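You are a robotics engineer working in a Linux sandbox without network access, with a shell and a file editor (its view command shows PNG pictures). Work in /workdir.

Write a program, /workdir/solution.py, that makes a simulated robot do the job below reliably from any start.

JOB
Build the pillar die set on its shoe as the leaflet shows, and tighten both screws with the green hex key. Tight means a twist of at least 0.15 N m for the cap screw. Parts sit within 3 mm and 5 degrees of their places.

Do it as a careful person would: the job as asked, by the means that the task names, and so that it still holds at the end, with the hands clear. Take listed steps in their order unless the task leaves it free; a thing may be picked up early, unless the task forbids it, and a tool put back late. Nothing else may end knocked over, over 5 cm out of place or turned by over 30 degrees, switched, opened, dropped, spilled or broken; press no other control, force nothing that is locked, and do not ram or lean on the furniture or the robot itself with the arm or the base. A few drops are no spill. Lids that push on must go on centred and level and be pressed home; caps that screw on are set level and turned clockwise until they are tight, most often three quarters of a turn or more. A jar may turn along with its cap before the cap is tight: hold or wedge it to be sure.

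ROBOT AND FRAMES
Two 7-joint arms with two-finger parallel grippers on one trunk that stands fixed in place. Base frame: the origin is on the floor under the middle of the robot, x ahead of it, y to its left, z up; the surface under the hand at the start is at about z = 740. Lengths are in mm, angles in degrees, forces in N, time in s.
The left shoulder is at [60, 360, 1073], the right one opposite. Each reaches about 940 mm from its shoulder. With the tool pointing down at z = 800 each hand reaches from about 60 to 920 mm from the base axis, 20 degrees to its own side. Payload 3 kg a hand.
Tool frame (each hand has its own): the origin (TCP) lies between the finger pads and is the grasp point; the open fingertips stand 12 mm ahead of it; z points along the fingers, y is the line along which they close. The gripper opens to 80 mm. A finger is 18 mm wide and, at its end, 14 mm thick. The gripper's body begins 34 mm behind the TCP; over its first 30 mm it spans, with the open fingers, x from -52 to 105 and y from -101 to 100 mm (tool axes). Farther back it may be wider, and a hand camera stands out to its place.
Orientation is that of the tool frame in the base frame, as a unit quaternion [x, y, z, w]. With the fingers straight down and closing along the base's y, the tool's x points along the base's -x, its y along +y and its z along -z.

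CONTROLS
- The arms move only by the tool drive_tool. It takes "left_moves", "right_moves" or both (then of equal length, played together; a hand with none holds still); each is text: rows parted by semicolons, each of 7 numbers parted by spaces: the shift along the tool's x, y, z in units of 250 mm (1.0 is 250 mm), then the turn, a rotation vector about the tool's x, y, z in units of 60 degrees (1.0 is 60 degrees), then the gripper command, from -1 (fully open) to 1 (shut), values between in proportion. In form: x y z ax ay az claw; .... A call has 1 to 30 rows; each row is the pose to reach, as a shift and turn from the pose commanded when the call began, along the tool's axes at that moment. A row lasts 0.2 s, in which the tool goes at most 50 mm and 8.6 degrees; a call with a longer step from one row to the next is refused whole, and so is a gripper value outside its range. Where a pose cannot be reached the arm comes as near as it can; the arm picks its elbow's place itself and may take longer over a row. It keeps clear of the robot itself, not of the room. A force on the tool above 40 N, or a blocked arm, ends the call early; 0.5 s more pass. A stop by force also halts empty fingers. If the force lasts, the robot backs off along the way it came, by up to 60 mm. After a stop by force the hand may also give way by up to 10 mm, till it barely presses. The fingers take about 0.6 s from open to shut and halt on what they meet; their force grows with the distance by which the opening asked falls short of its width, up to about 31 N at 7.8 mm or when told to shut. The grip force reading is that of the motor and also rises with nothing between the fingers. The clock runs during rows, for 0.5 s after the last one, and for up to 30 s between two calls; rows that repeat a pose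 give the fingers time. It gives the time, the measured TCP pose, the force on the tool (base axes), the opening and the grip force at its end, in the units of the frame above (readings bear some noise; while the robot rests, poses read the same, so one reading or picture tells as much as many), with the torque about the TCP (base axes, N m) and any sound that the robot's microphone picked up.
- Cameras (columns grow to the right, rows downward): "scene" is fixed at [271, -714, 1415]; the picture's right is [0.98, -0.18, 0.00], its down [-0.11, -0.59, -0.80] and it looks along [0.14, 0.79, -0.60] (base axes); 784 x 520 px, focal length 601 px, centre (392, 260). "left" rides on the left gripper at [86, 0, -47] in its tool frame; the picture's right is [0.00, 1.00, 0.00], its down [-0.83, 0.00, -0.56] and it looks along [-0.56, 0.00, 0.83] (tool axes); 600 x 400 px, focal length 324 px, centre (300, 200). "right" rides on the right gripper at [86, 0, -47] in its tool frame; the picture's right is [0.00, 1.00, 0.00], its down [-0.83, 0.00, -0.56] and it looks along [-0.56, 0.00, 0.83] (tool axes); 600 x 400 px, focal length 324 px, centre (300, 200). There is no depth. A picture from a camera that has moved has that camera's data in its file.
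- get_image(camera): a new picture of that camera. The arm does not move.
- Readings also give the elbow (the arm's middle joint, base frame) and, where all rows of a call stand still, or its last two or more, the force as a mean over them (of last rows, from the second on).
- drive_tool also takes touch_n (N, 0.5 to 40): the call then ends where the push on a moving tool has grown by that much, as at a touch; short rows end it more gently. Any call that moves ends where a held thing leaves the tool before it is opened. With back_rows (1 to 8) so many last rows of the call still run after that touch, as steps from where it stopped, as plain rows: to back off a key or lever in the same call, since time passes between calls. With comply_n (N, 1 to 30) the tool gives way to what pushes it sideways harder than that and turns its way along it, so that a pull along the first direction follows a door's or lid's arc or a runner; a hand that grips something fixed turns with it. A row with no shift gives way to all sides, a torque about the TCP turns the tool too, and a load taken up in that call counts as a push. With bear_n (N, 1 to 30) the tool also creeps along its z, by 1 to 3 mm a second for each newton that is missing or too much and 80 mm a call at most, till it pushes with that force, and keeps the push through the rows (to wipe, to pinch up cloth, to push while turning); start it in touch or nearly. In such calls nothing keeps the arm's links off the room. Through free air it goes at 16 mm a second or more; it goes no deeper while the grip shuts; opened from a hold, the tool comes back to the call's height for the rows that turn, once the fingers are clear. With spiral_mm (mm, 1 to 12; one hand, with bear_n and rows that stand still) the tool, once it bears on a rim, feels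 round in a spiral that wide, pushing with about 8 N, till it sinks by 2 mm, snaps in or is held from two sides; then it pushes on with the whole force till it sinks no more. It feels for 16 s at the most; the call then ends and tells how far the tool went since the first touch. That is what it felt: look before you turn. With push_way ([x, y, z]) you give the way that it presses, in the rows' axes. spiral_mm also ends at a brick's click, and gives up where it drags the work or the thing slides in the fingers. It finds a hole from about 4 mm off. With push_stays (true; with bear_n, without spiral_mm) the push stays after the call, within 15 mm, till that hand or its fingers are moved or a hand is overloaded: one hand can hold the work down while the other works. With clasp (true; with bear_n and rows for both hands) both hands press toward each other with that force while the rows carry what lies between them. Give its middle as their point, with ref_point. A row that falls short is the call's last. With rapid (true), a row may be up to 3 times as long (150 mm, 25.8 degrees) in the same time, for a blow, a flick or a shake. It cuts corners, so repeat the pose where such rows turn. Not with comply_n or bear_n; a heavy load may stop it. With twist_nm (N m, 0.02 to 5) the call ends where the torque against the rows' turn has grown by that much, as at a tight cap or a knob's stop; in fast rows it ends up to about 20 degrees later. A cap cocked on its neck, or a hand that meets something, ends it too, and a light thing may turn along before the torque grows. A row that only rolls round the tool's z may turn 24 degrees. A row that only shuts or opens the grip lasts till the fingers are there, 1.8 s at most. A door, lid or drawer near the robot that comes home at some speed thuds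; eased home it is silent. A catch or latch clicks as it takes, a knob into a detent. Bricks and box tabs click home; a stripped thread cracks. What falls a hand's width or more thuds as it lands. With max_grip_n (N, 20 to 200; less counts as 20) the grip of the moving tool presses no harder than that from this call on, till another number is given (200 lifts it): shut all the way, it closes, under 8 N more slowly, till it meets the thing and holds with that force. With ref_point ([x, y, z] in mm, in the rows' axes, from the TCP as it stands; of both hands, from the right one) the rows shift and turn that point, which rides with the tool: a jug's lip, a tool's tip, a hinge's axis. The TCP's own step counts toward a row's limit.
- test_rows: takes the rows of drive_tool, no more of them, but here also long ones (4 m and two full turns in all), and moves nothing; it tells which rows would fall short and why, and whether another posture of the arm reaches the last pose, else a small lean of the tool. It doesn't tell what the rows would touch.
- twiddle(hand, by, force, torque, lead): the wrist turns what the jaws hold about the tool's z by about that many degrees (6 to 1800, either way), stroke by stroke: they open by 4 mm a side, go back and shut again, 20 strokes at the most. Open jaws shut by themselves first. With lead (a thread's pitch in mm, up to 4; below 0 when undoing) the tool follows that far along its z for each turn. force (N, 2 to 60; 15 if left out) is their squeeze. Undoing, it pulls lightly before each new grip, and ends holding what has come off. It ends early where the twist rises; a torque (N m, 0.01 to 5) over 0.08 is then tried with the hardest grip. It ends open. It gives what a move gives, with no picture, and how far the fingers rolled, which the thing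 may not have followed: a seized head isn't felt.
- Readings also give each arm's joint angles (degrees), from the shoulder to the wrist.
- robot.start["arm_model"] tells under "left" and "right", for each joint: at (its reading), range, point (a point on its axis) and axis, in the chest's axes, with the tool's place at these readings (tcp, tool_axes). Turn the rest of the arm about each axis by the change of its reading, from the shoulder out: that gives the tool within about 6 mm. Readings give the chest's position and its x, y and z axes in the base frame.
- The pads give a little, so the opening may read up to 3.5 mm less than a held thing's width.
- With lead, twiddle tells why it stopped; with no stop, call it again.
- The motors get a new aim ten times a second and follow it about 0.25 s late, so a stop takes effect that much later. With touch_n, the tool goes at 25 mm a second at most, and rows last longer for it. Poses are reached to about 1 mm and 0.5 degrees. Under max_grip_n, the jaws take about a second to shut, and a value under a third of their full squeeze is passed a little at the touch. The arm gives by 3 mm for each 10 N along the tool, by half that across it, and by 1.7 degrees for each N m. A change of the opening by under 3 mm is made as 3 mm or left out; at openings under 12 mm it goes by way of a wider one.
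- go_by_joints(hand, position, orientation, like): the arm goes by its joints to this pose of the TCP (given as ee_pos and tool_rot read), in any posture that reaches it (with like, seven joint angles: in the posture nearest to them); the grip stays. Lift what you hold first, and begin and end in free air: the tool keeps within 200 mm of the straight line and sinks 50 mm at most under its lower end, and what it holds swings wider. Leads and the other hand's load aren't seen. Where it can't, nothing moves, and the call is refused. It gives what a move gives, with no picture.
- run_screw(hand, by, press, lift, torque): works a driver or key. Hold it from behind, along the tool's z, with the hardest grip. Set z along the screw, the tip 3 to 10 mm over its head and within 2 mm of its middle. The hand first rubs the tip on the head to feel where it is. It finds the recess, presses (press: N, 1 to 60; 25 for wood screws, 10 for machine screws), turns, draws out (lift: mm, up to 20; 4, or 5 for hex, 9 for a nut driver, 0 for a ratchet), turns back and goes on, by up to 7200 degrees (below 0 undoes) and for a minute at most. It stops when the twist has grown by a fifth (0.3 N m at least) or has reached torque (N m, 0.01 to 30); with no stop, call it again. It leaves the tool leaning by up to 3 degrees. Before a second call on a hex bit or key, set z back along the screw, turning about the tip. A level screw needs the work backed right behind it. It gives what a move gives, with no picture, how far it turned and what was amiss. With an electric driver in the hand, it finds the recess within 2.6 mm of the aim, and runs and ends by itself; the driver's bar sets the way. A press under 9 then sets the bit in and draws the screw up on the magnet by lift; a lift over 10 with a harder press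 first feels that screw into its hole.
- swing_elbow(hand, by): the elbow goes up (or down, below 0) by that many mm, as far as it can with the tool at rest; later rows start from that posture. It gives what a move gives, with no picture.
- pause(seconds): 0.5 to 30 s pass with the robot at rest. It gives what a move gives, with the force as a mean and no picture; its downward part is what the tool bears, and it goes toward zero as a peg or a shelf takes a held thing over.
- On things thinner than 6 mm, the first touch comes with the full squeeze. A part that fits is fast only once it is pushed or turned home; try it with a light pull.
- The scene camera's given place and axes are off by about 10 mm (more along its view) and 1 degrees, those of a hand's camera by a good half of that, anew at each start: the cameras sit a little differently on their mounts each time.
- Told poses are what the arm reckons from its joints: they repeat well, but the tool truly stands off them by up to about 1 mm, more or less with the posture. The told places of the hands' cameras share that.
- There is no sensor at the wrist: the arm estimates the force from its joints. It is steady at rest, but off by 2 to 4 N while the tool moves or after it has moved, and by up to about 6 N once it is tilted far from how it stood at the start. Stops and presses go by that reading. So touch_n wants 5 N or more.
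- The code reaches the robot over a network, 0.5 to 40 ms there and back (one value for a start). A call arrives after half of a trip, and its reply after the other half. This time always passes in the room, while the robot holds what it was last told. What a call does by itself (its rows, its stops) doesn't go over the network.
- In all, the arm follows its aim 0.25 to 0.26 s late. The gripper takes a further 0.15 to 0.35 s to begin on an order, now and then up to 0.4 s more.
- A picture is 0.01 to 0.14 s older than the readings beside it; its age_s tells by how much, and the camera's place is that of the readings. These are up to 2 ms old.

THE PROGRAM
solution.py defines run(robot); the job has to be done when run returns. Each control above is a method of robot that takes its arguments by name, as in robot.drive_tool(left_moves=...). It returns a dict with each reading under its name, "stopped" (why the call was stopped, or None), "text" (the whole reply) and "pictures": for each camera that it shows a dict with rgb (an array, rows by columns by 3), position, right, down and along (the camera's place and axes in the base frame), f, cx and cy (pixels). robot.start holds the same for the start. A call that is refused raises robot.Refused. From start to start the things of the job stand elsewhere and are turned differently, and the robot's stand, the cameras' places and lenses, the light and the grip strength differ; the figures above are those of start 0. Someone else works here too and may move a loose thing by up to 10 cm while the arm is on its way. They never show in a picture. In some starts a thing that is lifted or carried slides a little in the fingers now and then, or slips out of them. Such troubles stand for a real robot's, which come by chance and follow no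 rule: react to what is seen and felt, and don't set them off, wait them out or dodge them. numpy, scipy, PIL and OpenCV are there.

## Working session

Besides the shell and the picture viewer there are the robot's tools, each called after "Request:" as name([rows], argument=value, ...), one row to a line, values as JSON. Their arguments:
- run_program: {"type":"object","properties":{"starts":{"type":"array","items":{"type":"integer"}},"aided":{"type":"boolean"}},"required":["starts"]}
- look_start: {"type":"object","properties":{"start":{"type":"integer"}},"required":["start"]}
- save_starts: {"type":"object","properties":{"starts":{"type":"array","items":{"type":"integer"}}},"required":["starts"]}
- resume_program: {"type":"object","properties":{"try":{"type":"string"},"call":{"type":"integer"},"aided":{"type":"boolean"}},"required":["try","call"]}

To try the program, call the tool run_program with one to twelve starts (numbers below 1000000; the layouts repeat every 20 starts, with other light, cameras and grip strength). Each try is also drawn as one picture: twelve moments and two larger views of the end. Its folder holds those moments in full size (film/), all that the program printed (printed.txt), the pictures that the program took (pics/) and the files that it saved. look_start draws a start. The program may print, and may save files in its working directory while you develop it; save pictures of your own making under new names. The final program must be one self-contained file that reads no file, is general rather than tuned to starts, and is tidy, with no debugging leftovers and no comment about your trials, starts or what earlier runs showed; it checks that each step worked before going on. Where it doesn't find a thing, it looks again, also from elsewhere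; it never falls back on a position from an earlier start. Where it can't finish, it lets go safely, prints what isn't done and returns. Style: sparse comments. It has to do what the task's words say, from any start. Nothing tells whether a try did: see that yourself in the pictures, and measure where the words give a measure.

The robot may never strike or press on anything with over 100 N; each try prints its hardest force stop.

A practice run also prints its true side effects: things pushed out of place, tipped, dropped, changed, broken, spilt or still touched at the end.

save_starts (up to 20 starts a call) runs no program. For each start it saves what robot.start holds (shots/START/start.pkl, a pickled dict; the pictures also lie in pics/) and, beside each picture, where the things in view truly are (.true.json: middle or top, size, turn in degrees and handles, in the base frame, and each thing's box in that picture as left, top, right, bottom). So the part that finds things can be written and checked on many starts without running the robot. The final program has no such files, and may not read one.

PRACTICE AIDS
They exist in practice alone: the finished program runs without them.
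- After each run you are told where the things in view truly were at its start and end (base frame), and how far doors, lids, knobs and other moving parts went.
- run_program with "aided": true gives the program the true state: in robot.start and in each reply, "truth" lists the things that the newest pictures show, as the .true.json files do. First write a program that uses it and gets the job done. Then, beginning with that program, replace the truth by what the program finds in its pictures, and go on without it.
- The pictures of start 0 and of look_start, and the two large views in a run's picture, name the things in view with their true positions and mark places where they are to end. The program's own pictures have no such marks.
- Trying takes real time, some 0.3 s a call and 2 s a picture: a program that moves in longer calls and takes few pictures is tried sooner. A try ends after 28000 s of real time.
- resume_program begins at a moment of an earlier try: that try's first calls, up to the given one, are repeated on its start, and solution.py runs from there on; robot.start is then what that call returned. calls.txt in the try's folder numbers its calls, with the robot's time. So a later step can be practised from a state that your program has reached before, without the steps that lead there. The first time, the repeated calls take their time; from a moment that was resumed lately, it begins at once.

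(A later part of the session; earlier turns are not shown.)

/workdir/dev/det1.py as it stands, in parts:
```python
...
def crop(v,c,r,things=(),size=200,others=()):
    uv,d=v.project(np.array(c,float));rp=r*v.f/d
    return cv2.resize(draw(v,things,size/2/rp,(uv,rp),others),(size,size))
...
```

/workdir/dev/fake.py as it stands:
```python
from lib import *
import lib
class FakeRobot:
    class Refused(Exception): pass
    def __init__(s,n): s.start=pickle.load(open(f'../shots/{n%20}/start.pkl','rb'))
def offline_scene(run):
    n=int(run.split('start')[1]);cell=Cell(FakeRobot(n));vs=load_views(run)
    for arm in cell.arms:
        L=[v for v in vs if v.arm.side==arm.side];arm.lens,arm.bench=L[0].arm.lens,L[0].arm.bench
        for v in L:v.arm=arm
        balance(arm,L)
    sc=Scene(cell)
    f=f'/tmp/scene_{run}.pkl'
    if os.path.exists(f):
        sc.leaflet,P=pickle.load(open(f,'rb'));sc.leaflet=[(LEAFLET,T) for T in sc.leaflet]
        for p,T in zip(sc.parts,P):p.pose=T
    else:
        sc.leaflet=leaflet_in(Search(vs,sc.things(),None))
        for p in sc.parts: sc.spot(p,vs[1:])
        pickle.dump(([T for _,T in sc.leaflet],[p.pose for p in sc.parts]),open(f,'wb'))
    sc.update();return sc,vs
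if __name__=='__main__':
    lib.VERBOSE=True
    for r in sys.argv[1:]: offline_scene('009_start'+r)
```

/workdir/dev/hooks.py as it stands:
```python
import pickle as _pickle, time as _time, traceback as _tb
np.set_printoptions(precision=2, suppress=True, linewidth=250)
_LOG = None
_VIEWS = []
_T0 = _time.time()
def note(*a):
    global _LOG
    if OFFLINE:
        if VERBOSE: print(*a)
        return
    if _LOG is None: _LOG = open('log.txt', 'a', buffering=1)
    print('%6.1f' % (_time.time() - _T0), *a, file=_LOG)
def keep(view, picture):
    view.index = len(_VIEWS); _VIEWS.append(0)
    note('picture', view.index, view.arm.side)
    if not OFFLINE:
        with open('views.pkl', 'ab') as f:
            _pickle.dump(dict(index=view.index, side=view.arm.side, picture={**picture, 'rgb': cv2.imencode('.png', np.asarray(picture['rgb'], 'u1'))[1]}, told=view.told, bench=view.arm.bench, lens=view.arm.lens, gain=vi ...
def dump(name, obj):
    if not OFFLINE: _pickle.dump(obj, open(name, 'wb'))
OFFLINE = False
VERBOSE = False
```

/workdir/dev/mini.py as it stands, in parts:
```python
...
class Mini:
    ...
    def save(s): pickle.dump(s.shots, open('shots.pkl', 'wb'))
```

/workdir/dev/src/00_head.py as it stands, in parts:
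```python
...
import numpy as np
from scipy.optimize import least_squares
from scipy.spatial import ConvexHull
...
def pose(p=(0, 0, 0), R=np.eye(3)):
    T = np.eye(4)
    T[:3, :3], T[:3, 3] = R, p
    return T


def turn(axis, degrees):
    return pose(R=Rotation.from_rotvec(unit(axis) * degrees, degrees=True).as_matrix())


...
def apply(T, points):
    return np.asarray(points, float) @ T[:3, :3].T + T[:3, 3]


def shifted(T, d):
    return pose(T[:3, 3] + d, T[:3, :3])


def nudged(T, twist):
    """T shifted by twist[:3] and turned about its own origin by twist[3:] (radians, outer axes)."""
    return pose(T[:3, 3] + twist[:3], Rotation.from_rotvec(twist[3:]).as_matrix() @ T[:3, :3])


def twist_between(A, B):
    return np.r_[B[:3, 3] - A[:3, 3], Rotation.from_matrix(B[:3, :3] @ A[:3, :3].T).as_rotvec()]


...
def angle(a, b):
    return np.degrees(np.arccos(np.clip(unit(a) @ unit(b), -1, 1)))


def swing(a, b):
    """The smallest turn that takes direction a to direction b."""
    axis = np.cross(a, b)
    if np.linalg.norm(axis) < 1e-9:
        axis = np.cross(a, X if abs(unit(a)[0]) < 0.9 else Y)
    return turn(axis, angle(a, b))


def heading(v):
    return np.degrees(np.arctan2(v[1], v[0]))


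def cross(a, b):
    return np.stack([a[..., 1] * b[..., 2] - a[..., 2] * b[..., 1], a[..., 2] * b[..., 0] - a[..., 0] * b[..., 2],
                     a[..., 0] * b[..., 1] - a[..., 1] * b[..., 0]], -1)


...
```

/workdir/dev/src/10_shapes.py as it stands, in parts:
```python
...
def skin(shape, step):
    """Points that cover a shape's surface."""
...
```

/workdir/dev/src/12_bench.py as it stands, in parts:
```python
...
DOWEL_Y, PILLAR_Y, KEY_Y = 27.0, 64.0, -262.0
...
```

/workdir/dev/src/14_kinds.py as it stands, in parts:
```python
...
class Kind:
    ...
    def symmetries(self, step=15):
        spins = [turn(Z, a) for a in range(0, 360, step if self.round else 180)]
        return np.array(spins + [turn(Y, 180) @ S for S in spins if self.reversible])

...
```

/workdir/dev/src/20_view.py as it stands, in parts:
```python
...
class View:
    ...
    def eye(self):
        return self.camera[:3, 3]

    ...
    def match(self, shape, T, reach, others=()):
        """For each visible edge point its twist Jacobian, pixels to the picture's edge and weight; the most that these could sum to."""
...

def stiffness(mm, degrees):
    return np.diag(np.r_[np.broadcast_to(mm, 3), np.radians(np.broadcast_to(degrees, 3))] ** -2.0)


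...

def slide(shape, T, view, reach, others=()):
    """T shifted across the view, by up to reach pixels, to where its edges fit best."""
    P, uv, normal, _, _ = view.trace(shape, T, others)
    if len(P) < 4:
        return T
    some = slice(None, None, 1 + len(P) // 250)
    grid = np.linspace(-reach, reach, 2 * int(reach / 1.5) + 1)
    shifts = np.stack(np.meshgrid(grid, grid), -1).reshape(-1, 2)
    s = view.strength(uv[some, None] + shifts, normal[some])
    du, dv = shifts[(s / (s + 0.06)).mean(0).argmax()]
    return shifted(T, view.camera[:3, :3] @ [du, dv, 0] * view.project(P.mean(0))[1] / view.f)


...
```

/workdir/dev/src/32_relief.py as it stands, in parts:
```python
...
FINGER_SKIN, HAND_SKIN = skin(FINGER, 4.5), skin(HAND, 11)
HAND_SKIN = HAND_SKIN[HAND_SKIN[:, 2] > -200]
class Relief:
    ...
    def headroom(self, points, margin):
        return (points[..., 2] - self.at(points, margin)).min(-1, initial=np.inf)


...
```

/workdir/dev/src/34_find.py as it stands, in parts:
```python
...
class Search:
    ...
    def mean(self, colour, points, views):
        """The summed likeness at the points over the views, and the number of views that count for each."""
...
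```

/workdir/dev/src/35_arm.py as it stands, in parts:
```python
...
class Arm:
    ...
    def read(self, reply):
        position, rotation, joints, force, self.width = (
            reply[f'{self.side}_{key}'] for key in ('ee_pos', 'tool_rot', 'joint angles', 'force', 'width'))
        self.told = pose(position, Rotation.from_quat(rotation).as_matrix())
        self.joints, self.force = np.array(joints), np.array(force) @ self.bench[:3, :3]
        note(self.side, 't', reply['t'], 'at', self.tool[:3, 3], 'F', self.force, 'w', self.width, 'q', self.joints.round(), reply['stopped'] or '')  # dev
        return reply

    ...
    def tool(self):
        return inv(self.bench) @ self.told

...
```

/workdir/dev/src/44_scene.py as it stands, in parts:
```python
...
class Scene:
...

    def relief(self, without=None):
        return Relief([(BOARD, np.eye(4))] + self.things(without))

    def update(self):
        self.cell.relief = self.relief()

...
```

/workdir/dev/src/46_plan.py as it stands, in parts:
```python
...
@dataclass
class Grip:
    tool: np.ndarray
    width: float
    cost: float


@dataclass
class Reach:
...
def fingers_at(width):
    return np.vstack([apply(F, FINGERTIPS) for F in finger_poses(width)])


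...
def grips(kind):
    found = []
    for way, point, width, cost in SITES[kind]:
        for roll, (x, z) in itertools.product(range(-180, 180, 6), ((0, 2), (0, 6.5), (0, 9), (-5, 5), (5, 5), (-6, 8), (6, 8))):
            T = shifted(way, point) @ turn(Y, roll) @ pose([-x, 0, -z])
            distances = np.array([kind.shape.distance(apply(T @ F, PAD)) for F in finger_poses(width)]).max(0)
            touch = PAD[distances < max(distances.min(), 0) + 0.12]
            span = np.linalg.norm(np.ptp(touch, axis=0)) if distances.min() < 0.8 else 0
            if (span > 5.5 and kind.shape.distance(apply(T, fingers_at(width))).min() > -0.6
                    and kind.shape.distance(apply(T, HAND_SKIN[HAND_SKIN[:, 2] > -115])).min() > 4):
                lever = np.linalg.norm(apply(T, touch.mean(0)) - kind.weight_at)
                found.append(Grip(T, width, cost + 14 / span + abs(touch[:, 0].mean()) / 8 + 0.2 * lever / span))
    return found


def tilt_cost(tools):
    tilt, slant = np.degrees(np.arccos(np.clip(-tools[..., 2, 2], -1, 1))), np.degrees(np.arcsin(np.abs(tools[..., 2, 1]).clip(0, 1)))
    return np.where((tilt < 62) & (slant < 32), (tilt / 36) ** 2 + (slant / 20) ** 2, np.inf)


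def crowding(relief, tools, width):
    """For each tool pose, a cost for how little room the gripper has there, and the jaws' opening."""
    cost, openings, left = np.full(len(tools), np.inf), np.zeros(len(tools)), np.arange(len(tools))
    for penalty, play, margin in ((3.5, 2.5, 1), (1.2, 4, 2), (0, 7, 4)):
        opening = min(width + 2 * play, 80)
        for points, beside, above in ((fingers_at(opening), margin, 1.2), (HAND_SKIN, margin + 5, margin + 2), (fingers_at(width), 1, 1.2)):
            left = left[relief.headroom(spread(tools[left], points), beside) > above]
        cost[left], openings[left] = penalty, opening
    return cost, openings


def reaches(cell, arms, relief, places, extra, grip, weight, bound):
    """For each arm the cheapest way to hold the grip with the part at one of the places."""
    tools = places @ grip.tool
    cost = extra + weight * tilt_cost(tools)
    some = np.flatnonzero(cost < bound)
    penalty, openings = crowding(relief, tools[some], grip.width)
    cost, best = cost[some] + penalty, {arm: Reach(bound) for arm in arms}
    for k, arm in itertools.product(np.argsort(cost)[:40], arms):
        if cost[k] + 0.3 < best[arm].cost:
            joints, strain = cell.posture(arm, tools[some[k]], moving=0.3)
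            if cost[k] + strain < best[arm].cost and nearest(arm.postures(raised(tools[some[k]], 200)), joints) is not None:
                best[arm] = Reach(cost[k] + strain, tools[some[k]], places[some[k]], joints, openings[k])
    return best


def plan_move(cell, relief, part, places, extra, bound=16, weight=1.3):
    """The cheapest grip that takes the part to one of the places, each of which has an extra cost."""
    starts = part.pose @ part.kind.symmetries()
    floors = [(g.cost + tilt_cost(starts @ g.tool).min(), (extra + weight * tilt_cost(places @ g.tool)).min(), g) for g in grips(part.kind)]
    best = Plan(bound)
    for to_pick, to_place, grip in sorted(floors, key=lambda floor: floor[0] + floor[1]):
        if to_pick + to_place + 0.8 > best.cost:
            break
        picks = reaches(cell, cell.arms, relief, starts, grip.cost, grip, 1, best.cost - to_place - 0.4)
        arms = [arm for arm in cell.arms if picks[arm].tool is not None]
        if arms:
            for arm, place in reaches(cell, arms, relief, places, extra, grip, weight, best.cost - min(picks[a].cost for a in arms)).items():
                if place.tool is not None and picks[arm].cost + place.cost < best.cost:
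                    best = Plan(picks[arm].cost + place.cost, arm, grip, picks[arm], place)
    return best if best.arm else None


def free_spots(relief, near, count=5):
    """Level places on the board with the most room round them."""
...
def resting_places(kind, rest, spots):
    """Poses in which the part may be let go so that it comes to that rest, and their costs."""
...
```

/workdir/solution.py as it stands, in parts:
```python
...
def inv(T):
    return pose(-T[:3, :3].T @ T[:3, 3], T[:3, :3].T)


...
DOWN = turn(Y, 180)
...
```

View /tmp/m.png

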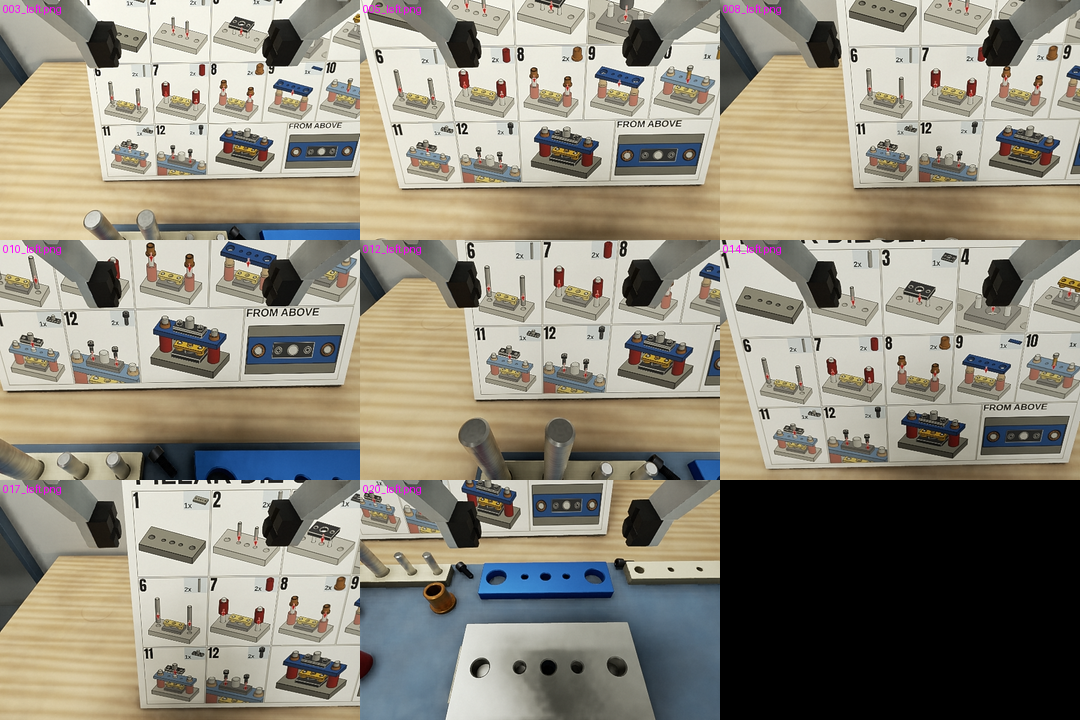

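```bash
cd /workdir && python3 -c "
from PIL import Image
a=Image.open('runs/002_start0/pics/010_left.png').rotate(180).crop((0,90,600,260)).resize((1500,425),Image.LANCZOS)
b=Image.open('runs/002_start0/pics/005_left.png').rotate(180).crop((20,0,600,200)).resize((1500,517),Image.LANCZOS)
W=Image.new('RGB',(1500,942));W.paste(b,(0,0));W.paste(a,(0,517));W.save('/tmp/m.png')"
```

```text
(no output)
```

View /tmp/m.png

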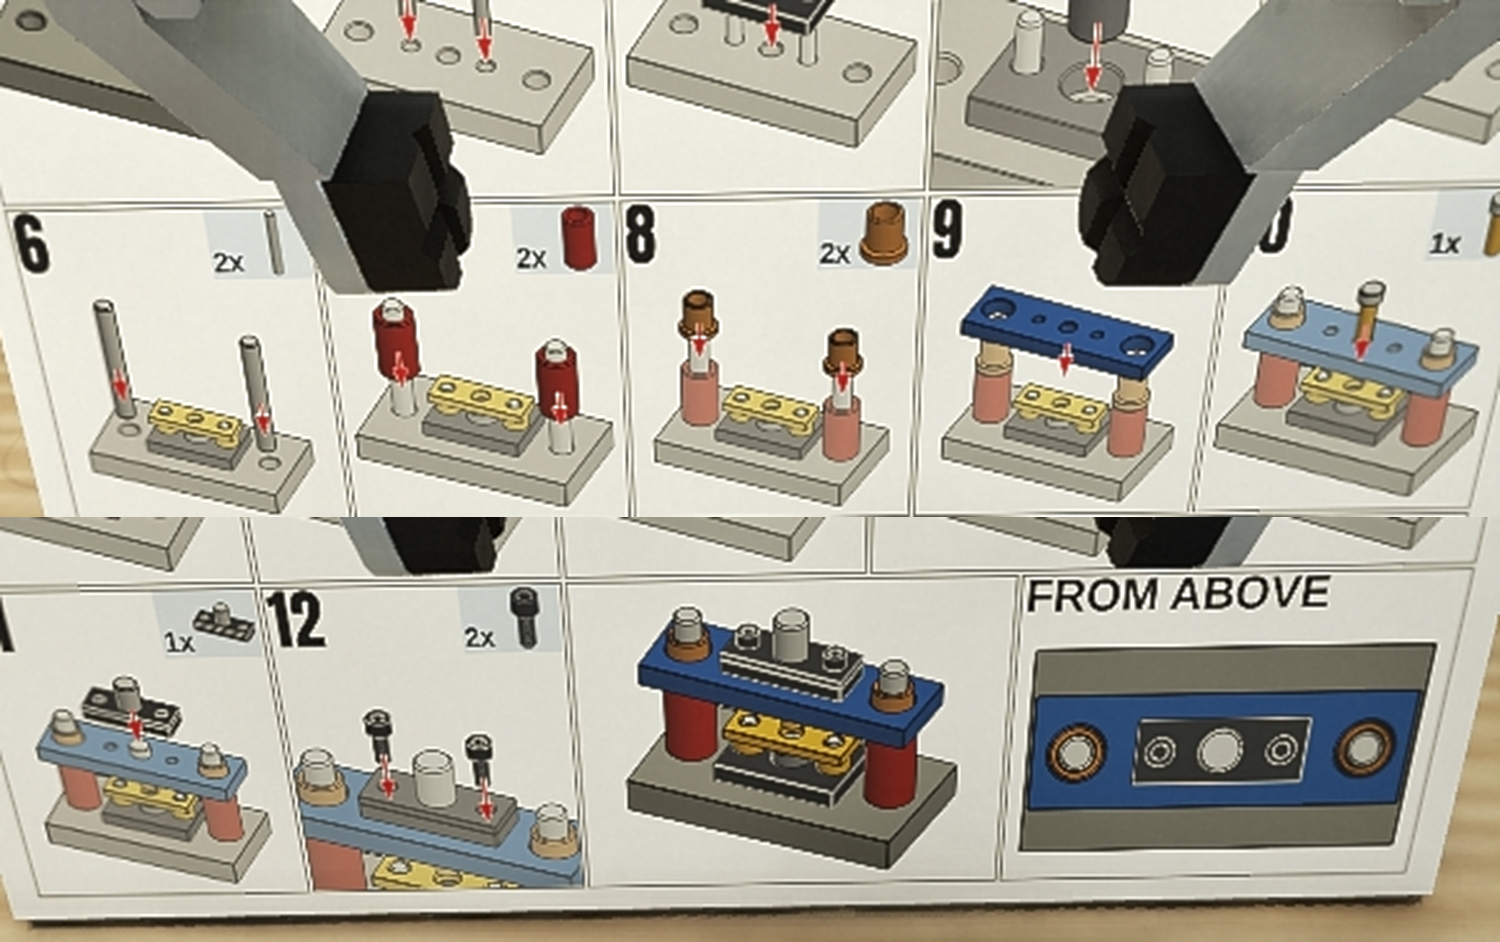

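```bash
cd /workdir/dev && python3 - <<'EOF'
import re
p='src/00_head.py';s=open(p).read()
s=s.replace("from scipy.optimize import least_squares","from scipy.linalg import block_diag\nfrom scipy.optimize import least_squares")
open(p,'w').write(s)
p='src/20_view.py';s=open(p).read()
s=s.replace('''def stiffness(mm, degrees):
    return np.diag(np.r_[np.broadcast_to(mm, 3), np.radians(np.broadcast_to(degrees, 3))] ** -2.0)
''','''def stiffness(mm, degrees, axes=np.eye(4)):
    R = block_diag(axes[:3, :3], axes[:3, :3])
    return R * np.r_[np.broadcast_to(mm, 3), np.radians(np.broadcast_to(degrees, 3))] ** -2.0 @ R.T
''')
s=s.replace('''def slide(shape''','''def adjust(views, free, fixed, others=(), reaches=(5, 4, 3, 2, 2, 2)):
    """Fits the free bodies (shape, pose, prior) and the views' cameras together, held by the fixed bodies."""
    homes = [T for _, T, _ in free] + [v.camera for v in views]
    prior = block_diag(*[K for _, _, K in free], *[stiffness(0.8, 0.2)] * len(views))
    poses = list(homes)
    for reach in reaches:
        bodies, rows = [(shape, T) for (shape, _, _), T in zip(free, poses)] + fixed, []
        for (k, view), (i, (shape, T)) in itertools.product(enumerate(views, len(free)), enumerate(bodies)):
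            J, miss, weight, _ = view.match(shape, T, reach, [*bodies[:i], *bodies[i + 1:], *others])
            whole = np.zeros((len(J), len(homes), 6))
            whole[:, k] = -np.c_[J[:, :3], J[:, 3:] + cross(T[:3, 3] - view.eye, J[:, :3])]
            if i < len(free):
                whole[:, i] = J
            rows.append((whole.reshape(len(J), len(prior)), miss, weight))
        J, miss, weight = (np.concatenate(column) for column in zip(*rows))
        pull, step = prior @ np.ravel([twist_between(a, b) for a, b in zip(homes, poses)]), np.zeros(len(prior))
        for _ in range(3):
            w = weight / (1 + ((miss - J @ step) / (0.3 * reach)) ** 2)
            step = np.linalg.solve(J.T @ (J * w[:, None]) + prior, J.T @ (w * miss) - pull)
        poses = [nudged(T, twist) for T, twist in zip(poses, step.reshape(-1, 6))]
        for view, T in zip(views, poses[len(free):]):
            view.camera = T
    note('   adjust cams', [(v.index, twist_between(a, v.camera) * [1, 1, 1, 57.3, 57.3, 57.3]) for v, a in zip(views, homes[len(free):])])  # dev
    return poses[:len(free)]


def slide(shape''')
open(p,'w').write(s)
EOF
cat > src/48_steps.py <<'EOF'
# ---------------------------------------------------------------- the leaflet's steps

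@dataclass(eq=False)
class Step:
    """A part goes into or over its guide. Entry and seat are heights of its centre; it may be let go up to drop above the seat."""
    kind: Kind
    guide: Kind
    y: float
    entry: float
    seat: float
    drop: float
    part: Part = None

    def __str__(self):
        return self.kind.name + (' on the left' if self.y > 0 else ' on the right' if self.y < 0 else '')


def leaflet_steps():
    rows = ((DOWEL, None, DOWEL_Y, 44.5, 30, 6), (DIE_PLATE, DOWEL, 0, 58.5, 28, 6), (BUTTON, DIE_PLATE, 0, 44, 32, 6),
            (BRIDGE, DOWEL, 0, 61.5, 43, 6), (PILLAR, None, PILLAR_Y, 78, 60, 6), (SPRING, PILLAR, PILLAR_Y, 141, 47, 40),
            (BUSH, PILLAR, PILLAR_Y, 131, 87, 24), (TOP_PLATE, PILLAR, 0, 123, 84, 6), (PUNCH, TOP_PLATE, 0, 113.5, 77, 22),
            (SHANK_PLATE, TOP_PLATE, 0, 118.5, 110, 3), (SCREW, SHANK_PLATE, DOWEL_Y, 119, 105, 6))
    return [Step(kind, guide, side, *heights) for kind, guide, y, *heights in rows for side in sorted({y, -y}, reverse=True)]


def at_height(T, z):
    return shifted(T, T[:3, 2] * (z - T[2, 3]) / T[2, 2])


def way_in(scene, step, z):
    """The part's pose, by its guides as they were measured, when its centre is at that height."""
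    guides = [p.pose for p in scene.guides(step)] or [scene.shoe]
    if step.guide is None or not step.guide.round:
        along = guides[0][:3, 1] * np.sign(guides[0][1, 1])
        return at_height(pose(guides[0][:3, 3] + step.y * along, swing(Y, along * [1, 1, 0])[:3, :3]), z)
    if len(guides) == 1:
        return at_height(pose(guides[0][:3, 3], swing(Z, guides[0][:3, 2])[:3, :3]), z)
    a, b = sorted((at_height(T, z + step.kind.bottom)[:3, 3] for T in guides), key=lambda p: p[1])
    return at_height(shifted(swing(Y, b - a), (a + b) / 2), z)


def plan_fitting(scene, step, part, bound):
    drops = np.linspace(0, step.drop, int(step.drop / 4) + 2)
    turns = [S for S in step.kind.symmetries() if S[2, 2] > 0]
    places = np.array([way_in(scene, step, step.seat + drop) @ S for drop in drops for S in turns])
    extra = np.repeat(drops * (0.05 + 0.9 / step.drop), len(turns))
    return plan_move(scene.cell, scene.relief(part), part, places, extra, bound)


def plan_setting_down(scene, part, bound):
    """A move to a free place on the board, where the part rests more nearly as it is fitted or is easier to take."""
    relief, kind, places, extra = scene.relief(part), part.kind, [], []
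    spots = free_spots(relief, part.pose[:3, 3])
    for rest in kind.rests[kind is SCREW:]:
        tilt = angle(rest[:3, 2], Z)
        if kind is SCREW and tilt > 120:
            continue
        poses, costs = resting_places(kind, rest, spots)
        places.append(poses)
        extra.append(costs + (0 if kind is SCREW else tilt / 14))
    return plan_move(scene.cell, relief, part, np.concatenate(places), np.concatenate(extra), bound, weight=1)
EOF
python3 - <<'EOF'
p='src/44_scene.py';s=open(p).read()
s=s.replace('''    def relief(self, without=None):''','''    def guides(self, step):
        return [p for p in self.parts if p.fitted and p.kind is step.guide and (not p.kind.round or p.pose[1, 3] * step.y >= 0)]

    def relief(self, without=None):''')
open(p,'w').write(s)
EOF
cat > plan1.py <<'EOF'
from fake import *
for k in (SCREW,PUNCH,BUSH,BRIDGE,SHANK_PLATE,DIE_PLATE): print(k.name,[round(angle(r[:3,2],Z)) for r in k.rests],end='; ')
print()
def show(pl):
    if pl is None: return 'none'
    t=lambda T:'%3.0f/%4.0f'%(angle(T[:3,2],-Z)*np.sign(T[2,0]+1e-6),heading(-T[:3,0]))
    return '%4.1f %s g%.1f w%2.0f pick %.1f %s o%2.0f place %.1f %s z%.0f t%.0f'%(pl.cost,pl.arm.side[0],pl.grip.cost,pl.grip.width,pl.pick.cost,t(pl.pick.tool),pl.pick.opening,pl.place.cost,t(pl.place.tool),pl.place.part[2,3],angle(pl.place.part[:3,2],Z))
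if __name__=='__main__':
  for r in sys.argv[1:]:
    sc,vs=offline_scene('009_start'+r);print('==',r)
    for st in leaflet_steps():
        t0=time.time();c=[p for p in sc.parts if p.kind is st.kind and not p.fitted]
        pls=[(plan_fitting(sc,st,p,16),p) for p in c]
        pl,p=min(pls,key=lambda x:x[0].cost if x[0] else 99);t1=time.time()
        if pl is None or pl.cost>float(os.environ.get('TH',0)): print('%-14s'%st.kind.name[:14],p.pose[:3,3].round(),'%3.0f'%angle(p.pose[:3,2],Z),show(pl),'%.1fs'%(t1-t0))
        if pl is None or pl.cost>8:
            print('      set down',show(plan_setting_down(sc,p,24)),'%.1fs'%(time.time()-t1))
        p.pose=way_in(sc,st,st.seat);p.fitted=True;sc.update()
EOF
export OMP_NUM_THREADS=1; timeout 550 python3 plan1.py 40
```

```text
cap screw [0, 82, 180]; punch [0, 85, 180]; guide bush [0, 98, 180]; stripper bridge [0, 69, 84, 90, 180]; shank plate [0, 90, 90, 139, 142, 180]; die plate [0, 90, 90]; 
== 40
dowel          [102. 143.  23.]   1  1.2 l g0.8 w10 pick 0.9   1/ -45 o24 place 0.2   0/  -0 z30 t0 0.6s
dowel          [102. 177.  23.]   0  3.6 l g2.9 w10 pick 3.2  12/ -45 o24 place 0.4  12/ -75 z30 t0 0.3s
die plate      [-133.  -24.    6.]  19  4.2 r g2.3 w52 pick 3.9  18/  74 o66 place 0.3   6/  90 z28 t0 0.8s
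die button     [-118.   80.   10.]   0  2.7 l g1.6 w22 pick 1.8  -0/ -77 o36 place 0.9   0/  45 z35 t0 1.2s
stripper bridg [  13. -300.    5.]  13  1.3 r g0.8 w28 pick 1.0  -7/  58 o42 place 0.3   6/  90 z43 t0 1.6s
guide pillar   [102. 263.  57.]   0  1.3 l g1.0 w16 pick 1.2   0/  75 o30 place 0.2   0/  -0 z60 t0 0.6s
guide pillar   [102. 217.  57.]   0  1.4 l g1.0 w16 pick 1.2   0/ -90 o30 place 0.3   0/  -0 z60 t0 0.2s
spring         [-18. 199.  25.]   0  3.0 l g1.1 w30 pick 1.3  -0/ -52 o44 place 1.8   0/  -0 z69 t0 7.1s
spring         [ 46. 245.  25.]   0  3.2 l g1.1 w30 pick 1.3   6/  29 o44 place 1.9   6/ -75 z69 t0 3.6s
guide bush     [-98. 258.  15.]   0  1.1 l g0.8 w24 pick 0.9   0/ -47 o38 place 0.2   0/  -0 z87 t0 0.9s
guide bush     [ 60. 129.  15.]   0  1.2 r g0.8 w24 pick 1.1   0/  13 o38 place 0.2   0/  -0 z87 t0 0.2s
blue top plate [92. -0.  7.]   0 none 0.7s
      set down none 0.5s
punch          [-118. -143.   22.]   0  2.7 r g2.0 w18 pick 2.2   0/  46 o32 place 0.5   0/  -0 z81 t0 0.7s
shank plate    [ -73. -231.   19.]   0  1.1 r g0.7 w30 pick 0.8   0/  -1 o44 place 0.3   0/  90 z110 t0 1.1s
cap screw      [ 123. -115.    5.]  82 none 0.3s
      set down none 0.3s
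cap screw      [111. 111.   5.]  82 none 0.1s
      set down  7.4 l g3.4 w 7 pick 7.1  -2/  47 o12 place 0.3  -2/-150 z5 t82 0.3s
```

```bash
cd /workdir/dev && cat > plan2.py <<'EOF'
from plan1 import *
r=sys.argv[1];sc,vs=offline_scene('009_start'+r)
print('leaflet',sc.leaflet[0][1][:3,3],heading(sc.leaflet[0][1][:3,0]))
for st in leaflet_steps():
    p=[p for p in sc.parts if p.kind is st.kind and not p.fitted][0]
    if st.kind.name.startswith(sys.argv[2]):
        rel=sc.relief(p);print(p.pose[:3,3],'axis',p.pose[:3,2],len(grips(p.kind)))
        starts=p.pose@p.kind.symmetries();rows=[]
        places=np.array([way_in(sc,st,st.seat)@S for S in p.kind.symmetries() if S[2,2]>0])
        for g in grips(p.kind):
            for name,P in (('pick',starts),('place',places)):
              for T in P@g.tool:
                tc=tilt_cost(T)
                if tc<9:
                    f=rel.headroom(apply(T,fingers_at(g.width+5)),1);f0=rel.headroom(apply(T,fingers_at(g.width)),1);h=rel.headroom(apply(T,HAND_SKIN),6)
                    rows.append((name,min(f,f0,h-2),f,f0,h,g.cost,g.width,angle(T[:3,2],-Z),heading(-T[:3,0]),tilt_cost(places@g.tool).min()))
        for name in ('pick','place'):
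            for row in sorted([x for x in rows if x[0]==name],key=lambda x:-x[1])[:4]: print(row[0],np.array(row[1:]))
    p.pose=way_in(sc,st,st.seat);p.fitted=True;sc.update()
EOF
export OMP_NUM_THREADS=1; python3 plan2.py 40 blue; python3 plan2.py 40 cap
```

```text
cap screw [0, 82, 180]; punch [0, 85, 180]; guide bush [0, 98, 180]; stripper bridge [0, 69, 84, 90, 180]; shank plate [0, 90, 90, 139, 142, 180]; die plate [0, 90, 90]; 
leaflet [198. 104. -12.] 0.0
[92.14 -0.05  6.9 ] axis [-0. -0.  1.] 643
pick [ -4.11   3.9    3.9   -2.11   2.9   52.     0.01 -89.97   0.  ]
pick [-4.11  3.9   3.9  -2.11  2.9  52.    0.01 90.03  0.  ]
pick [-4.11  3.9   3.9  -2.11  2.9  52.    0.01 90.03   inf]
pick [ -4.11   3.9    3.9   -2.11   2.9   52.     0.01 -89.97    inf]
place [45.46 57.46 45.46 48.11  2.95 52.   12.   90.    0.11]
place [ 45.46  57.46  45.46  48.11   2.95  52.    12.   -90.     0.11]
place [42.32 54.32 42.32 44.97  2.88 52.   12.   90.    0.11]
place [ 42.32  54.32  42.32  44.97   2.88  52.    12.   -90.     0.11]
cap screw [0, 82, 180]; punch [0, 85, 180]; guide bush [0, 98, 180]; stripper bridge [0, 69, 84, 90, 180]; shank plate [0, 90, 90, 139, 142, 180]; die plate [0, 90, 90]; 
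leaflet [198. 104. -12.] 0.0
[ 122.66 -114.87    5.48] axis [-0.12  0.98  0.14] 276
pick [-9.34 -9.34 -9.   -5.4   4.6  28.   39.64 12.98   inf]
pick [-9.34 -9.34 -9.   -5.4   4.6  28.   39.64 12.98   inf]
pick [-9.34 -9.34 -9.   -5.4   4.6  28.   39.64 12.98   inf]
pick [-9.34 -9.34 -9.   -5.4   4.6  28.   39.64 12.98   inf]
place [ 7.    7.    7.   29.    2.53 12.9   0.   60.    0.  ]
place [ 7.    7.    7.   29.    2.53 12.9   0.   75.    0.  ]
place [ 7.    7.    7.   29.    2.53 12.9   0.   90.    0.  ]
place [  7.     7.     7.    29.     2.53  12.9    0.   105.     0.  ]
[110.82 110.87   5.47] axis [0.67 0.73 0.14] 276
pick [ 1.38  1.38  1.38 33.64  3.44  7.2   1.77 47.33   inf]
pick [   1.38    1.38    1.38   33.64    3.44    7.2     1.77 -132.67     inf]
pick [ 0.47  0.47  0.47 28.59  3.06  7.2   7.77 47.33   inf]
pick [   0.47    0.47    0.47   34.68    3.06    7.2     7.77 -132.67     inf]
place [ 7.    7.    7.   29.    2.53 12.9   0.   60.    0.  ]
place [ 7.    7.    7.   29.    2.53 12.9   0.   75.    0.  ]
place [ 7.    7.    7.   29.    2.53 12.9   0.   90.    0.  ]
place [  7.     7.     7.    29.     2.53  12.9    0.   105.     0.  ]
```

```bash
cd /workdir/dev && python3 - <<'EOF'
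p='src/46_plan.py';s=open(p).read()
s=s.replace('''class Grip:
    tool: np.ndarray
    width: float
    cost: float
''','''class Grip:
    """The tool's pose in the part's frame. The jaws may come down aside of it and push the part over as they close."""
    tool: np.ndarray
    width: float
    cost: float
    aside: float = 0
''')
s=s.replace('''0.2 * lever / span))
    return found
''','''0.2 * lever / span))
    return found + [Grip(g.tool, g.width, g.cost + 2, aside) for g in found for aside in (-7, 7) if not kind.round and g.width < 56]


def pinches(part):
    """Upright grips on any two opposite sides of a part as it lies; they serve to get it out of a tight place."""
    kind, found = part.kind, []
    points = apply(part.pose, skin(kind.shape, max(kind.shape.radius / 16, 1)))
    low, high = points[:, 2].min(), points[:, 2].max()
    reach = np.linspace(-1, 1, 25) * (kind.shape.radius + 2)
    for yaw, x, tips in itertools.product(range(0, 180, 10), reach, np.arange(high - 4, max(low, high - 22), -1.5)):
        T = shifted(turn(Z, yaw) @ DOWN, np.r_[part.pose[:2, 3], tips + 12]) @ pose(x * X)
        local = apply(inv(T), points)
        outside = np.maximum(np.abs(local[:, 0]) - 9, local[:, 2] - 12)
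        held, wider = local[outside < -1], local[outside < 1]
        if len(held) > 20 and 5 < np.ptp(held[:, 1]) < 72 and np.ptp(wider[:, 1]) < np.ptp(held[:, 1]) + 1.2:
            a, b = held[held[:, 1] < held[:, 1].min() + 0.6], held[held[:, 1] > held[:, 1].max() - 0.6]
            skew = np.maximum(np.maximum(a.min(0) - b.max(0), b.min(0) - a.max(0)), 0)[::2].max() / np.ptp(held[:, 1])
            if skew < 0.2:
                middle = (a.mean(0) + b.mean(0)) / 2
                lever = np.linalg.norm(apply(T, middle)[:2] - apply(part.pose, kind.weight_at)[:2])
                cost = 3 + 8 * skew + lever / 8 + 6 / max(12 - middle[2], 1) + 4 / max(9 - abs(middle[0]), 1)
                found += [Grip(inv(part.pose) @ T @ pose(middle * Y) @ turn(Z, flip), np.ptp(held[:, 1]), cost) for flip in (0, 180)]
    return found
''')
s=s.replace('''def crowding(relief, tools, width):''','''def crowding(relief, tools, width, aside):''')
s=s.replace("opening = min(width + 2 * play, 80)","opening = min(width + 2 * (play + abs(aside)), 80)")
s=s.replace('''def reaches(cell, arms, relief, places, extra, grip, weight, bound):
    """For each arm the cheapest way to hold the grip with the part at one of the places."""
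    tools = places @ grip.tool
''','''def reaches(cell, arms, relief, places, extra, grip, weight, bound, aside=0):
    """For each arm the cheapest way to hold the grip with the part at one of the places."""
    tools = places @ grip.tool @ pose(aside * Y)
''')
s=s.replace("crowding(relief, tools[some], grip.width)","crowding(relief, tools[some], grip.width, aside)")
s=s.replace('''def plan_move(cell, relief, part, places, extra, bound=16, weight=1.3):
    """The cheapest grip that takes the part to one of the places, each of which has an extra cost."""
    starts = part.pose @ part.kind.symmetries()
    floors = [(g.cost + tilt_cost(starts @ g.tool).min(), (extra + weight * tilt_cost(places @ g.tool)).min(), g) for g in grips(part.kind)]
''','''def plan_move(cell, relief, starts, choice, places, extra, bound, weight=1.3):
    """The cheapest grip that takes a part from one of the starts to one of the places, each of which has an extra cost."""
    floors = [(g.cost + tilt_cost(starts @ g.tool).min(), (extra + weight * tilt_cost(places @ g.tool)).min(), g) for g in choice]
''')
s=s.replace("grip, 1, best.cost - to_place - 0.4)","grip, 1, best.cost - to_place - 0.4, grip.aside)")
open(p,'w').write(s)
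p='src/48_steps.py';s=open(p).read()
s=s.replace("scene.relief(part), part, places, extra, bound)","scene.relief(part), part.pose @ step.kind.symmetries(), grips(step.kind), places, extra, bound)")
s=s.replace('''    return plan_move(scene.cell, relief, part, np.concatenate(places), np.concatenate(extra), bound, weight=1)
''','''    plan = plan_move(scene.cell, relief, part.pose @ kind.symmetries(), grips(kind), np.concatenate(places), np.concatenate(extra), bound, 1)
    if plan is None:
        lying = shifted(pose(R=part.pose[:3, :3]), -Z * (kind.shape.corners @ part.pose[2, :3]).min())
        places = np.array([shifted(turn(Z, yaw) @ lying, spot + Z) for spot in spots for yaw in range(0, 360, 30)])
        plan = plan_move(scene.cell, relief, part.pose[None], pinches(part), places, np.arange(len(places)) // 12 / 6, bound, 1)
    return plan
''')
open(p,'w').write(s)
EOF
export OMP_NUM_THREADS=1 TH=5; (timeout 570 python3 plan1.py 40 41 43 46 48 > /tmp/a.txt 2>&1 &  timeout 570 python3 plan1.py 50 53 55 56 59 > /tmp/b.txt 2>&1; wait); cat /tmp/a.txt /tmp/b.txt | grep -v '^cap screw \[0'
```

```text
== 40
blue top plate [92. -0.  7.]   0  6.7 r g2.7 w52 pick 6.4  -0/  90 o71 place 0.3   0/  90 z84 t0 1.0s
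cap screw      [ 123. -115.    5.]  82 none 0.3s
      set down  6.2 r g5.9 w30 pick 6.0   0/  20 o44 place 0.2   0/  80 z6 t82 0.8s
cap screw      [111. 111.   5.]  82 none 0.1s
      set down  7.4 l g3.4 w 7 pick 7.1  -2/  47 o12 place 0.3  -2/-150 z5 t82 0.4s
== 41
guide bush     [-172.  280.    2.]  98  9.3 r g2.8 w24 pick 4.7  38/-178 o38 place 4.6 -60/ 120 z90 t0 0.9s
      set down  8.0 r g1.0 w24 pick 1.9 -20/   2 o38 place 6.1  60/ 180 z19 t18 1.5s
guide bush     [-166.  105.    2.]  98  8.7 r g2.6 w24 pick 4.6  38/ 180 o38 place 4.0 -60/ 165 z87 t0 0.3s
      set down  7.9 r g1.0 w24 pick 2.1 -20/  -0 o38 place 5.9  60/ 150 z19 t18 0.9s
blue top plate [77. 13.  7.]   0 none 0.5s
      set down  8.8 l g4.9 w52 pick 8.6   0/ -90 o57 place 0.2   0/ -90 z8 t0 1.2s
cap screw      [ -20. -301.   -6.]  82 none 0.1s
      set down  9.1 r g8.8 w 9 pick 9.0   0/  90 o23 place 0.2   0/ -60 z6 t82 1.4s
cap screw      [ 139. -209.   -0.] 116 none 0.1s
      set down none 1.9s
== 43
die button     [-150.  128.   -1.]  90 none 0.2s
      set down  7.5 r g1.5 w22 pick 2.3 -18/   2 o36 place 5.2  54/ 150 z13 t18 1.2s
blue top plate [92. -0.  7.]   0  6.7 r g2.7 w52 pick 6.4  -0/  90 o71 place 0.2   0/  90 z84 t0 0.5s
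cap screw      [  73. -138.    6.]  82 none 0.1s
      set down  2.6 r g2.2 w13 pick 2.5  -2/ 173 o27 place 0.1  -2/ -30 z5 t82 0.3s
cap screw      [140.  59.  -1.] 115 none 0.1s
      set down  9.0 l g2.2 w13 pick 7.9  13/  14 o18 place 1.1 -14/  30 z6 t88 0.4s
== 46
stripper bridg [ -71. -316.    2.]  69  5.6 r g2.3 w76 pick 4.6  45/-103 o80 place 1.0 -24/ 180 z43 t0 0.4s
spring         [ 49. 327.   3.]  90  7.1 r g2.1 w30 pick 3.2 -30/  89 o44 place 3.9  60/ -45 z47 t0 0.6s
blue top plate [92. -0.  7.]   0  6.7 l g2.7 w52 pick 6.4   0/ -90 o71 place 0.3   0/ -90 z84 t0 0.5s
punch          [ 142. -217.   11.]   0  5.7 r g2.2 w18 pick 4.1 -18/-162 o26 place 1.6 -18/  30 z88 t0 0.3s
cap screw      [ -15. -161.    5.]  82 none 0.1s
      set down  2.5 r g2.2 w13 pick 2.4  -2/  90 o27 place 0.1  -2/  60 z5 t82 0.4s
cap screw      [ 137. -174.   -1.] 111 none 0.1s
      set down  8.6 r g7.1 w15 pick 8.4   0/  20 o23 place 0.2   0/  80 z12 t111 1.6s
== 48
blue top plate [92. -0.  7.]   0  6.7 r g2.7 w52 pick 6.4  -0/  90 o71 place 0.3   0/  90 z84 t0 0.4s
punch          [-154. -264.   -4.]  85 none 0.1s
      set down  9.0 l g1.8 w18 pick 2.5   7/ 169 o32 place 6.5   7/  -0 z8 t85 0.3s
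cap screw      [137.  90.  -7.]  82 none 0.1s
      set down  7.4 l g7.0 w29 pick 7.2   0/  -0 o43 place 0.1   0/  30 z6 t82 0.8s
== 50
spring         [-164.  200.    3.]  90  7.8 l g2.4 w30 pick 3.9  42/   1 o44 place 3.9 -48/-120 z62 t0 2.5s
spring         [-162.   91.    3.]  90  7.7 r g2.6 w30 pick 5.0  42/-179 o44 place 2.7 -48/ 150 z47 t0 0.8s
blue top plate [92. -0.  7.]   0 none 1.1s
      set down  9.0 r g5.0 w52 pick 8.7   0/  90 o57 place 0.3   0/  90 z8 t0 1.2s
punch          [-153. -263.   -4.]  84 none 0.5s
      set down  8.9 l g1.8 w18 pick 2.4   6/-178 o32 place 6.5   7/ -30 z8 t85 0.4s
cap screw      [ -60. -146.    5.]  82 none 0.4s
      set down  2.6 r g2.2 w13 pick 2.4  -8/  86 o27 place 0.2  -8/  60 z5 t82 0.4s
cap screw      [-154. -228.   -7.]  82 none 0.1s
      set down  6.0 r g2.2 w13 pick 5.9  -2/ 113 o18 place 0.1  -2/  30 z5 t82 0.4s
== 53
die button     [-151.  119.   -1.]  90 none 0.2s
      set down  7.4 r g1.9 w22 pick 2.9 -24/ 180 o36 place 4.5  48/  90 z13 t18 1.2s
blue top plate [92.  0.  7.]   0  6.5 r g2.7 w52 pick 6.3  -0/  90 o71 place 0.2   0/  90 z84 t0 0.5s
cap screw      [ -74. -198.    5.]  82 none 0.1s
      set down  2.4 r g2.2 w13 pick 2.3   4/  -2 o27 place 0.1   4/  -0 z5 t82 0.4s
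cap screw      [  37. -181.    5.]  82 none 0.1s
      set down  2.5 r g2.2 w13 pick 2.4  -2/ -95 o27 place 0.1  -2/ -30 z5 t82 0.3s
== 55
stripper bridg [-146. -141.    0.]  69  5.9 l g2.3 w76 pick 4.9  45/-172 o80 place 1.0 -24/ 180 z43 t0 0.5s
blue top plate [92. -0.  7.]   0  6.6 r g2.7 w52 pick 6.4  -0/  90 o71 place 0.2   0/  90 z84 t0 0.5s
cap screw      [-102.  -18.    5.]  82 none 0.1s
      set down  6.0 r g5.6 w14 pick 5.8   0/  -0 o28 place 0.1   0/  -0 z6 t82 0.8s
cap screw      [  21. -117.    5.]  82 none 0.1s
      set down none 1.3s
== 56
stripper bridg [ -96. -318.    4.]  92  7.5 r g2.7 w76 pick 5.3  50/ -94 o80 place 2.3 -42/ 180 z43 t0 0.4s
spring         [-173.  185.    3.]  90  6.9 l g2.4 w30 pick 3.8  42/  -0 o44 place 3.1 -48/ 135 z51 t0 0.4s
cap screw      [-117. -164.    5.]  82 none 0.1s
      set down  2.8 l g2.2 w13 pick 2.5  -2/ -89 o27 place 0.3  -2/ -90 z5 t82 0.4s
cap screw      [ 156. -214.   -7.]  82 none 0.1s
      set down none 1.3s
== 59
guide bush     [-167.   80.    2.]  98  8.7 r g2.6 w24 pick 4.7  38/ 179 o38 place 4.0 -60/ 180 z87 t0 0.2s
      set down  8.1 r g1.0 w24 pick 2.2 -20/  -1 o38 place 5.9  60/ 150 z19 t18 0.7s
blue top plate [92.  0.  7.]   0  6.7 r g2.7 w52 pick 6.4  -0/  90 o71 place 0.2   0/  90 z84 t0 0.4s
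cap screw      [  77. -299.   -1.] 117 none 0.1s
      set down none 1.6s
cap screw      [  25. -153.    5.]  82 none 0.0s
      set down  6.2 r g5.7 w30 pick 6.0   0/ 140 o44 place 0.2   0/  80 z6 t82 0.6s
```

```bash
cd /workdir/dev && cat > plan2.py <<'EOF'
from plan1 import *
r=sys.argv[1];sc,vs=offline_scene('009_start'+r)
for st in leaflet_steps():
    p=[p for p in sc.parts if p.kind is st.kind and not p.fitted][0]
    if st.kind.name.startswith(sys.argv[2]):
        rel=sc.relief(p);print(p.pose[:3,3],'axis',p.pose[:3,2],len(grips(p.kind)))
        starts=p.pose@p.kind.symmetries();rows=[]
        places=np.array([way_in(sc,st,st.seat+d)@S for d in (0,st.drop) for S in p.kind.symmetries() if S[2,2]>0])
        for g in grips(p.kind):
            row=[]
            for name,P in (('pick',starts),('place',places)):
              best=(-99,)*6
              for T in P@g.tool:
                if tilt_cost(T)<9:
                    f=rel.headroom(apply(T,fingers_at(g.width+5)),1);f0=rel.headroom(apply(T,fingers_at(g.width)),1);h=rel.headroom(apply(T,HAND_SKIN),6)
                    best=max(best,(min(f,f0,h-2),f,f0,h,angle(T[:3,2],-Z),heading(-T[:3,0])))
              row+=best
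            rows.append((min(row[0],row[6]),g.cost,g.width,*row))
        for row in sorted(rows,reverse=True)[:5]: print(np.array(row).round(1))
    p.pose=way_in(sc,st,st.seat);p.fitted=True;sc.update()
EOF
export OMP_NUM_THREADS=1; python3 plan2.py 53 cap
```

```text
cap screw [0, 82, 180]; punch [0, 85, 180]; guide bush [0, 98, 180]; stripper bridge [0, 69, 84, 90, 180]; shank plate [0, 90, 90, 139, 142, 180]; die plate [0, 90, 90]; 
[ -73.66 -198.22    5.48] axis [ 0.99 -0.03  0.14] 276
[-99.    4.6  28.   -1.6  -1.6  -1.3  41.4   7.8 -91.6 -99.  -99.  -99.  -99.  -99.  -99. ]
[-99.    4.6  28.   -1.6  -1.6  -1.3  41.4   7.8 -91.6 -99.  -99.  -99.  -99.  -99.  -99. ]
[-99.    4.6  28.   -1.6  -1.6  -1.3  41.4   7.8 -91.6 -99.  -99.  -99.  -99.  -99.  -99. ]
[-99.    4.6  28.   -1.6  -1.6  -1.3  41.4   7.8 -91.6 -99.  -99.  -99.  -99.  -99.  -99. ]
[-99.    4.6  28.   -1.6  -1.6  -1.3  41.4   7.8 -91.6 -99.  -99.  -99.  -99.  -99.  -99. ]
[  37.18 -180.92    5.49] axis [-0.09 -0.99  0.14] 276
[-99.    4.6  28.   -2.1  -2.1  -1.7  10.9   8.3 175.1 -99.  -99.  -99.  -99.  -99.  -99. ]
[-99.    4.6  28.   -2.1  -2.1  -1.7  10.9   8.3 175.1 -99.  -99.  -99.  -99.  -99.  -99. ]
[-99.    4.6  28.   -2.1  -2.1  -1.7  10.9   8.3 175.1 -99.  -99.  -99.  -99.  -99.  -99. ]
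[-99.    4.6  28.   -2.1  -2.1  -1.7  10.9   8.3 175.1 -99.  -99.  -99.  -99.  -99.  -99. ]
[-99.    4.6  28.   -2.1  -2.1  -1.7  10.9   8.3 175.1 -99.  -99.  -99.  -99.  -99.  -99. ]
```

```bash
cd /workdir/dev && cat > /tmp/t.py <<'EOF'
import sys;sys.path.insert(0,'/workdir/dev')
from lib import *
from collections import Counter
print(sorted(Counter((g.width,round(angle(g.tool[:3,2],-Z))) for g in grips(SCREW)).items()))
for g in grips(SCREW):
    if g.width>12 and g.width<14 and 35<angle(g.tool[:3,2],-Z)<50: print(g.tool[:3,3],g.tool[:3,2],g.cost)
EOF
python3 /tmp/t.py
```

```text
[((7.2, 0), 1), ((7.2, 78), 2), ((7.2, 84), 6), ((7.2, 90), 6), ((7.2, 96), 6), ((7.2, 102), 2), ((7.2, 174), 6), ((7.2, 180), 3), ((12.9, 0), 3), ((12.9, 6), 6), ((12.9, 12), 6), ((12.9, 72), 2), ((12.9, 78), 6), ((12.9, 84), 6), ((12.9, 90), 6), ((12.9, 96), 6), ((12.9, 102), 6), ((12.9, 108), 2), ((12.9, 168), 6), ((12.9, 174), 6), ((12.9, 180), 3), ((28, 90), 180)]
```

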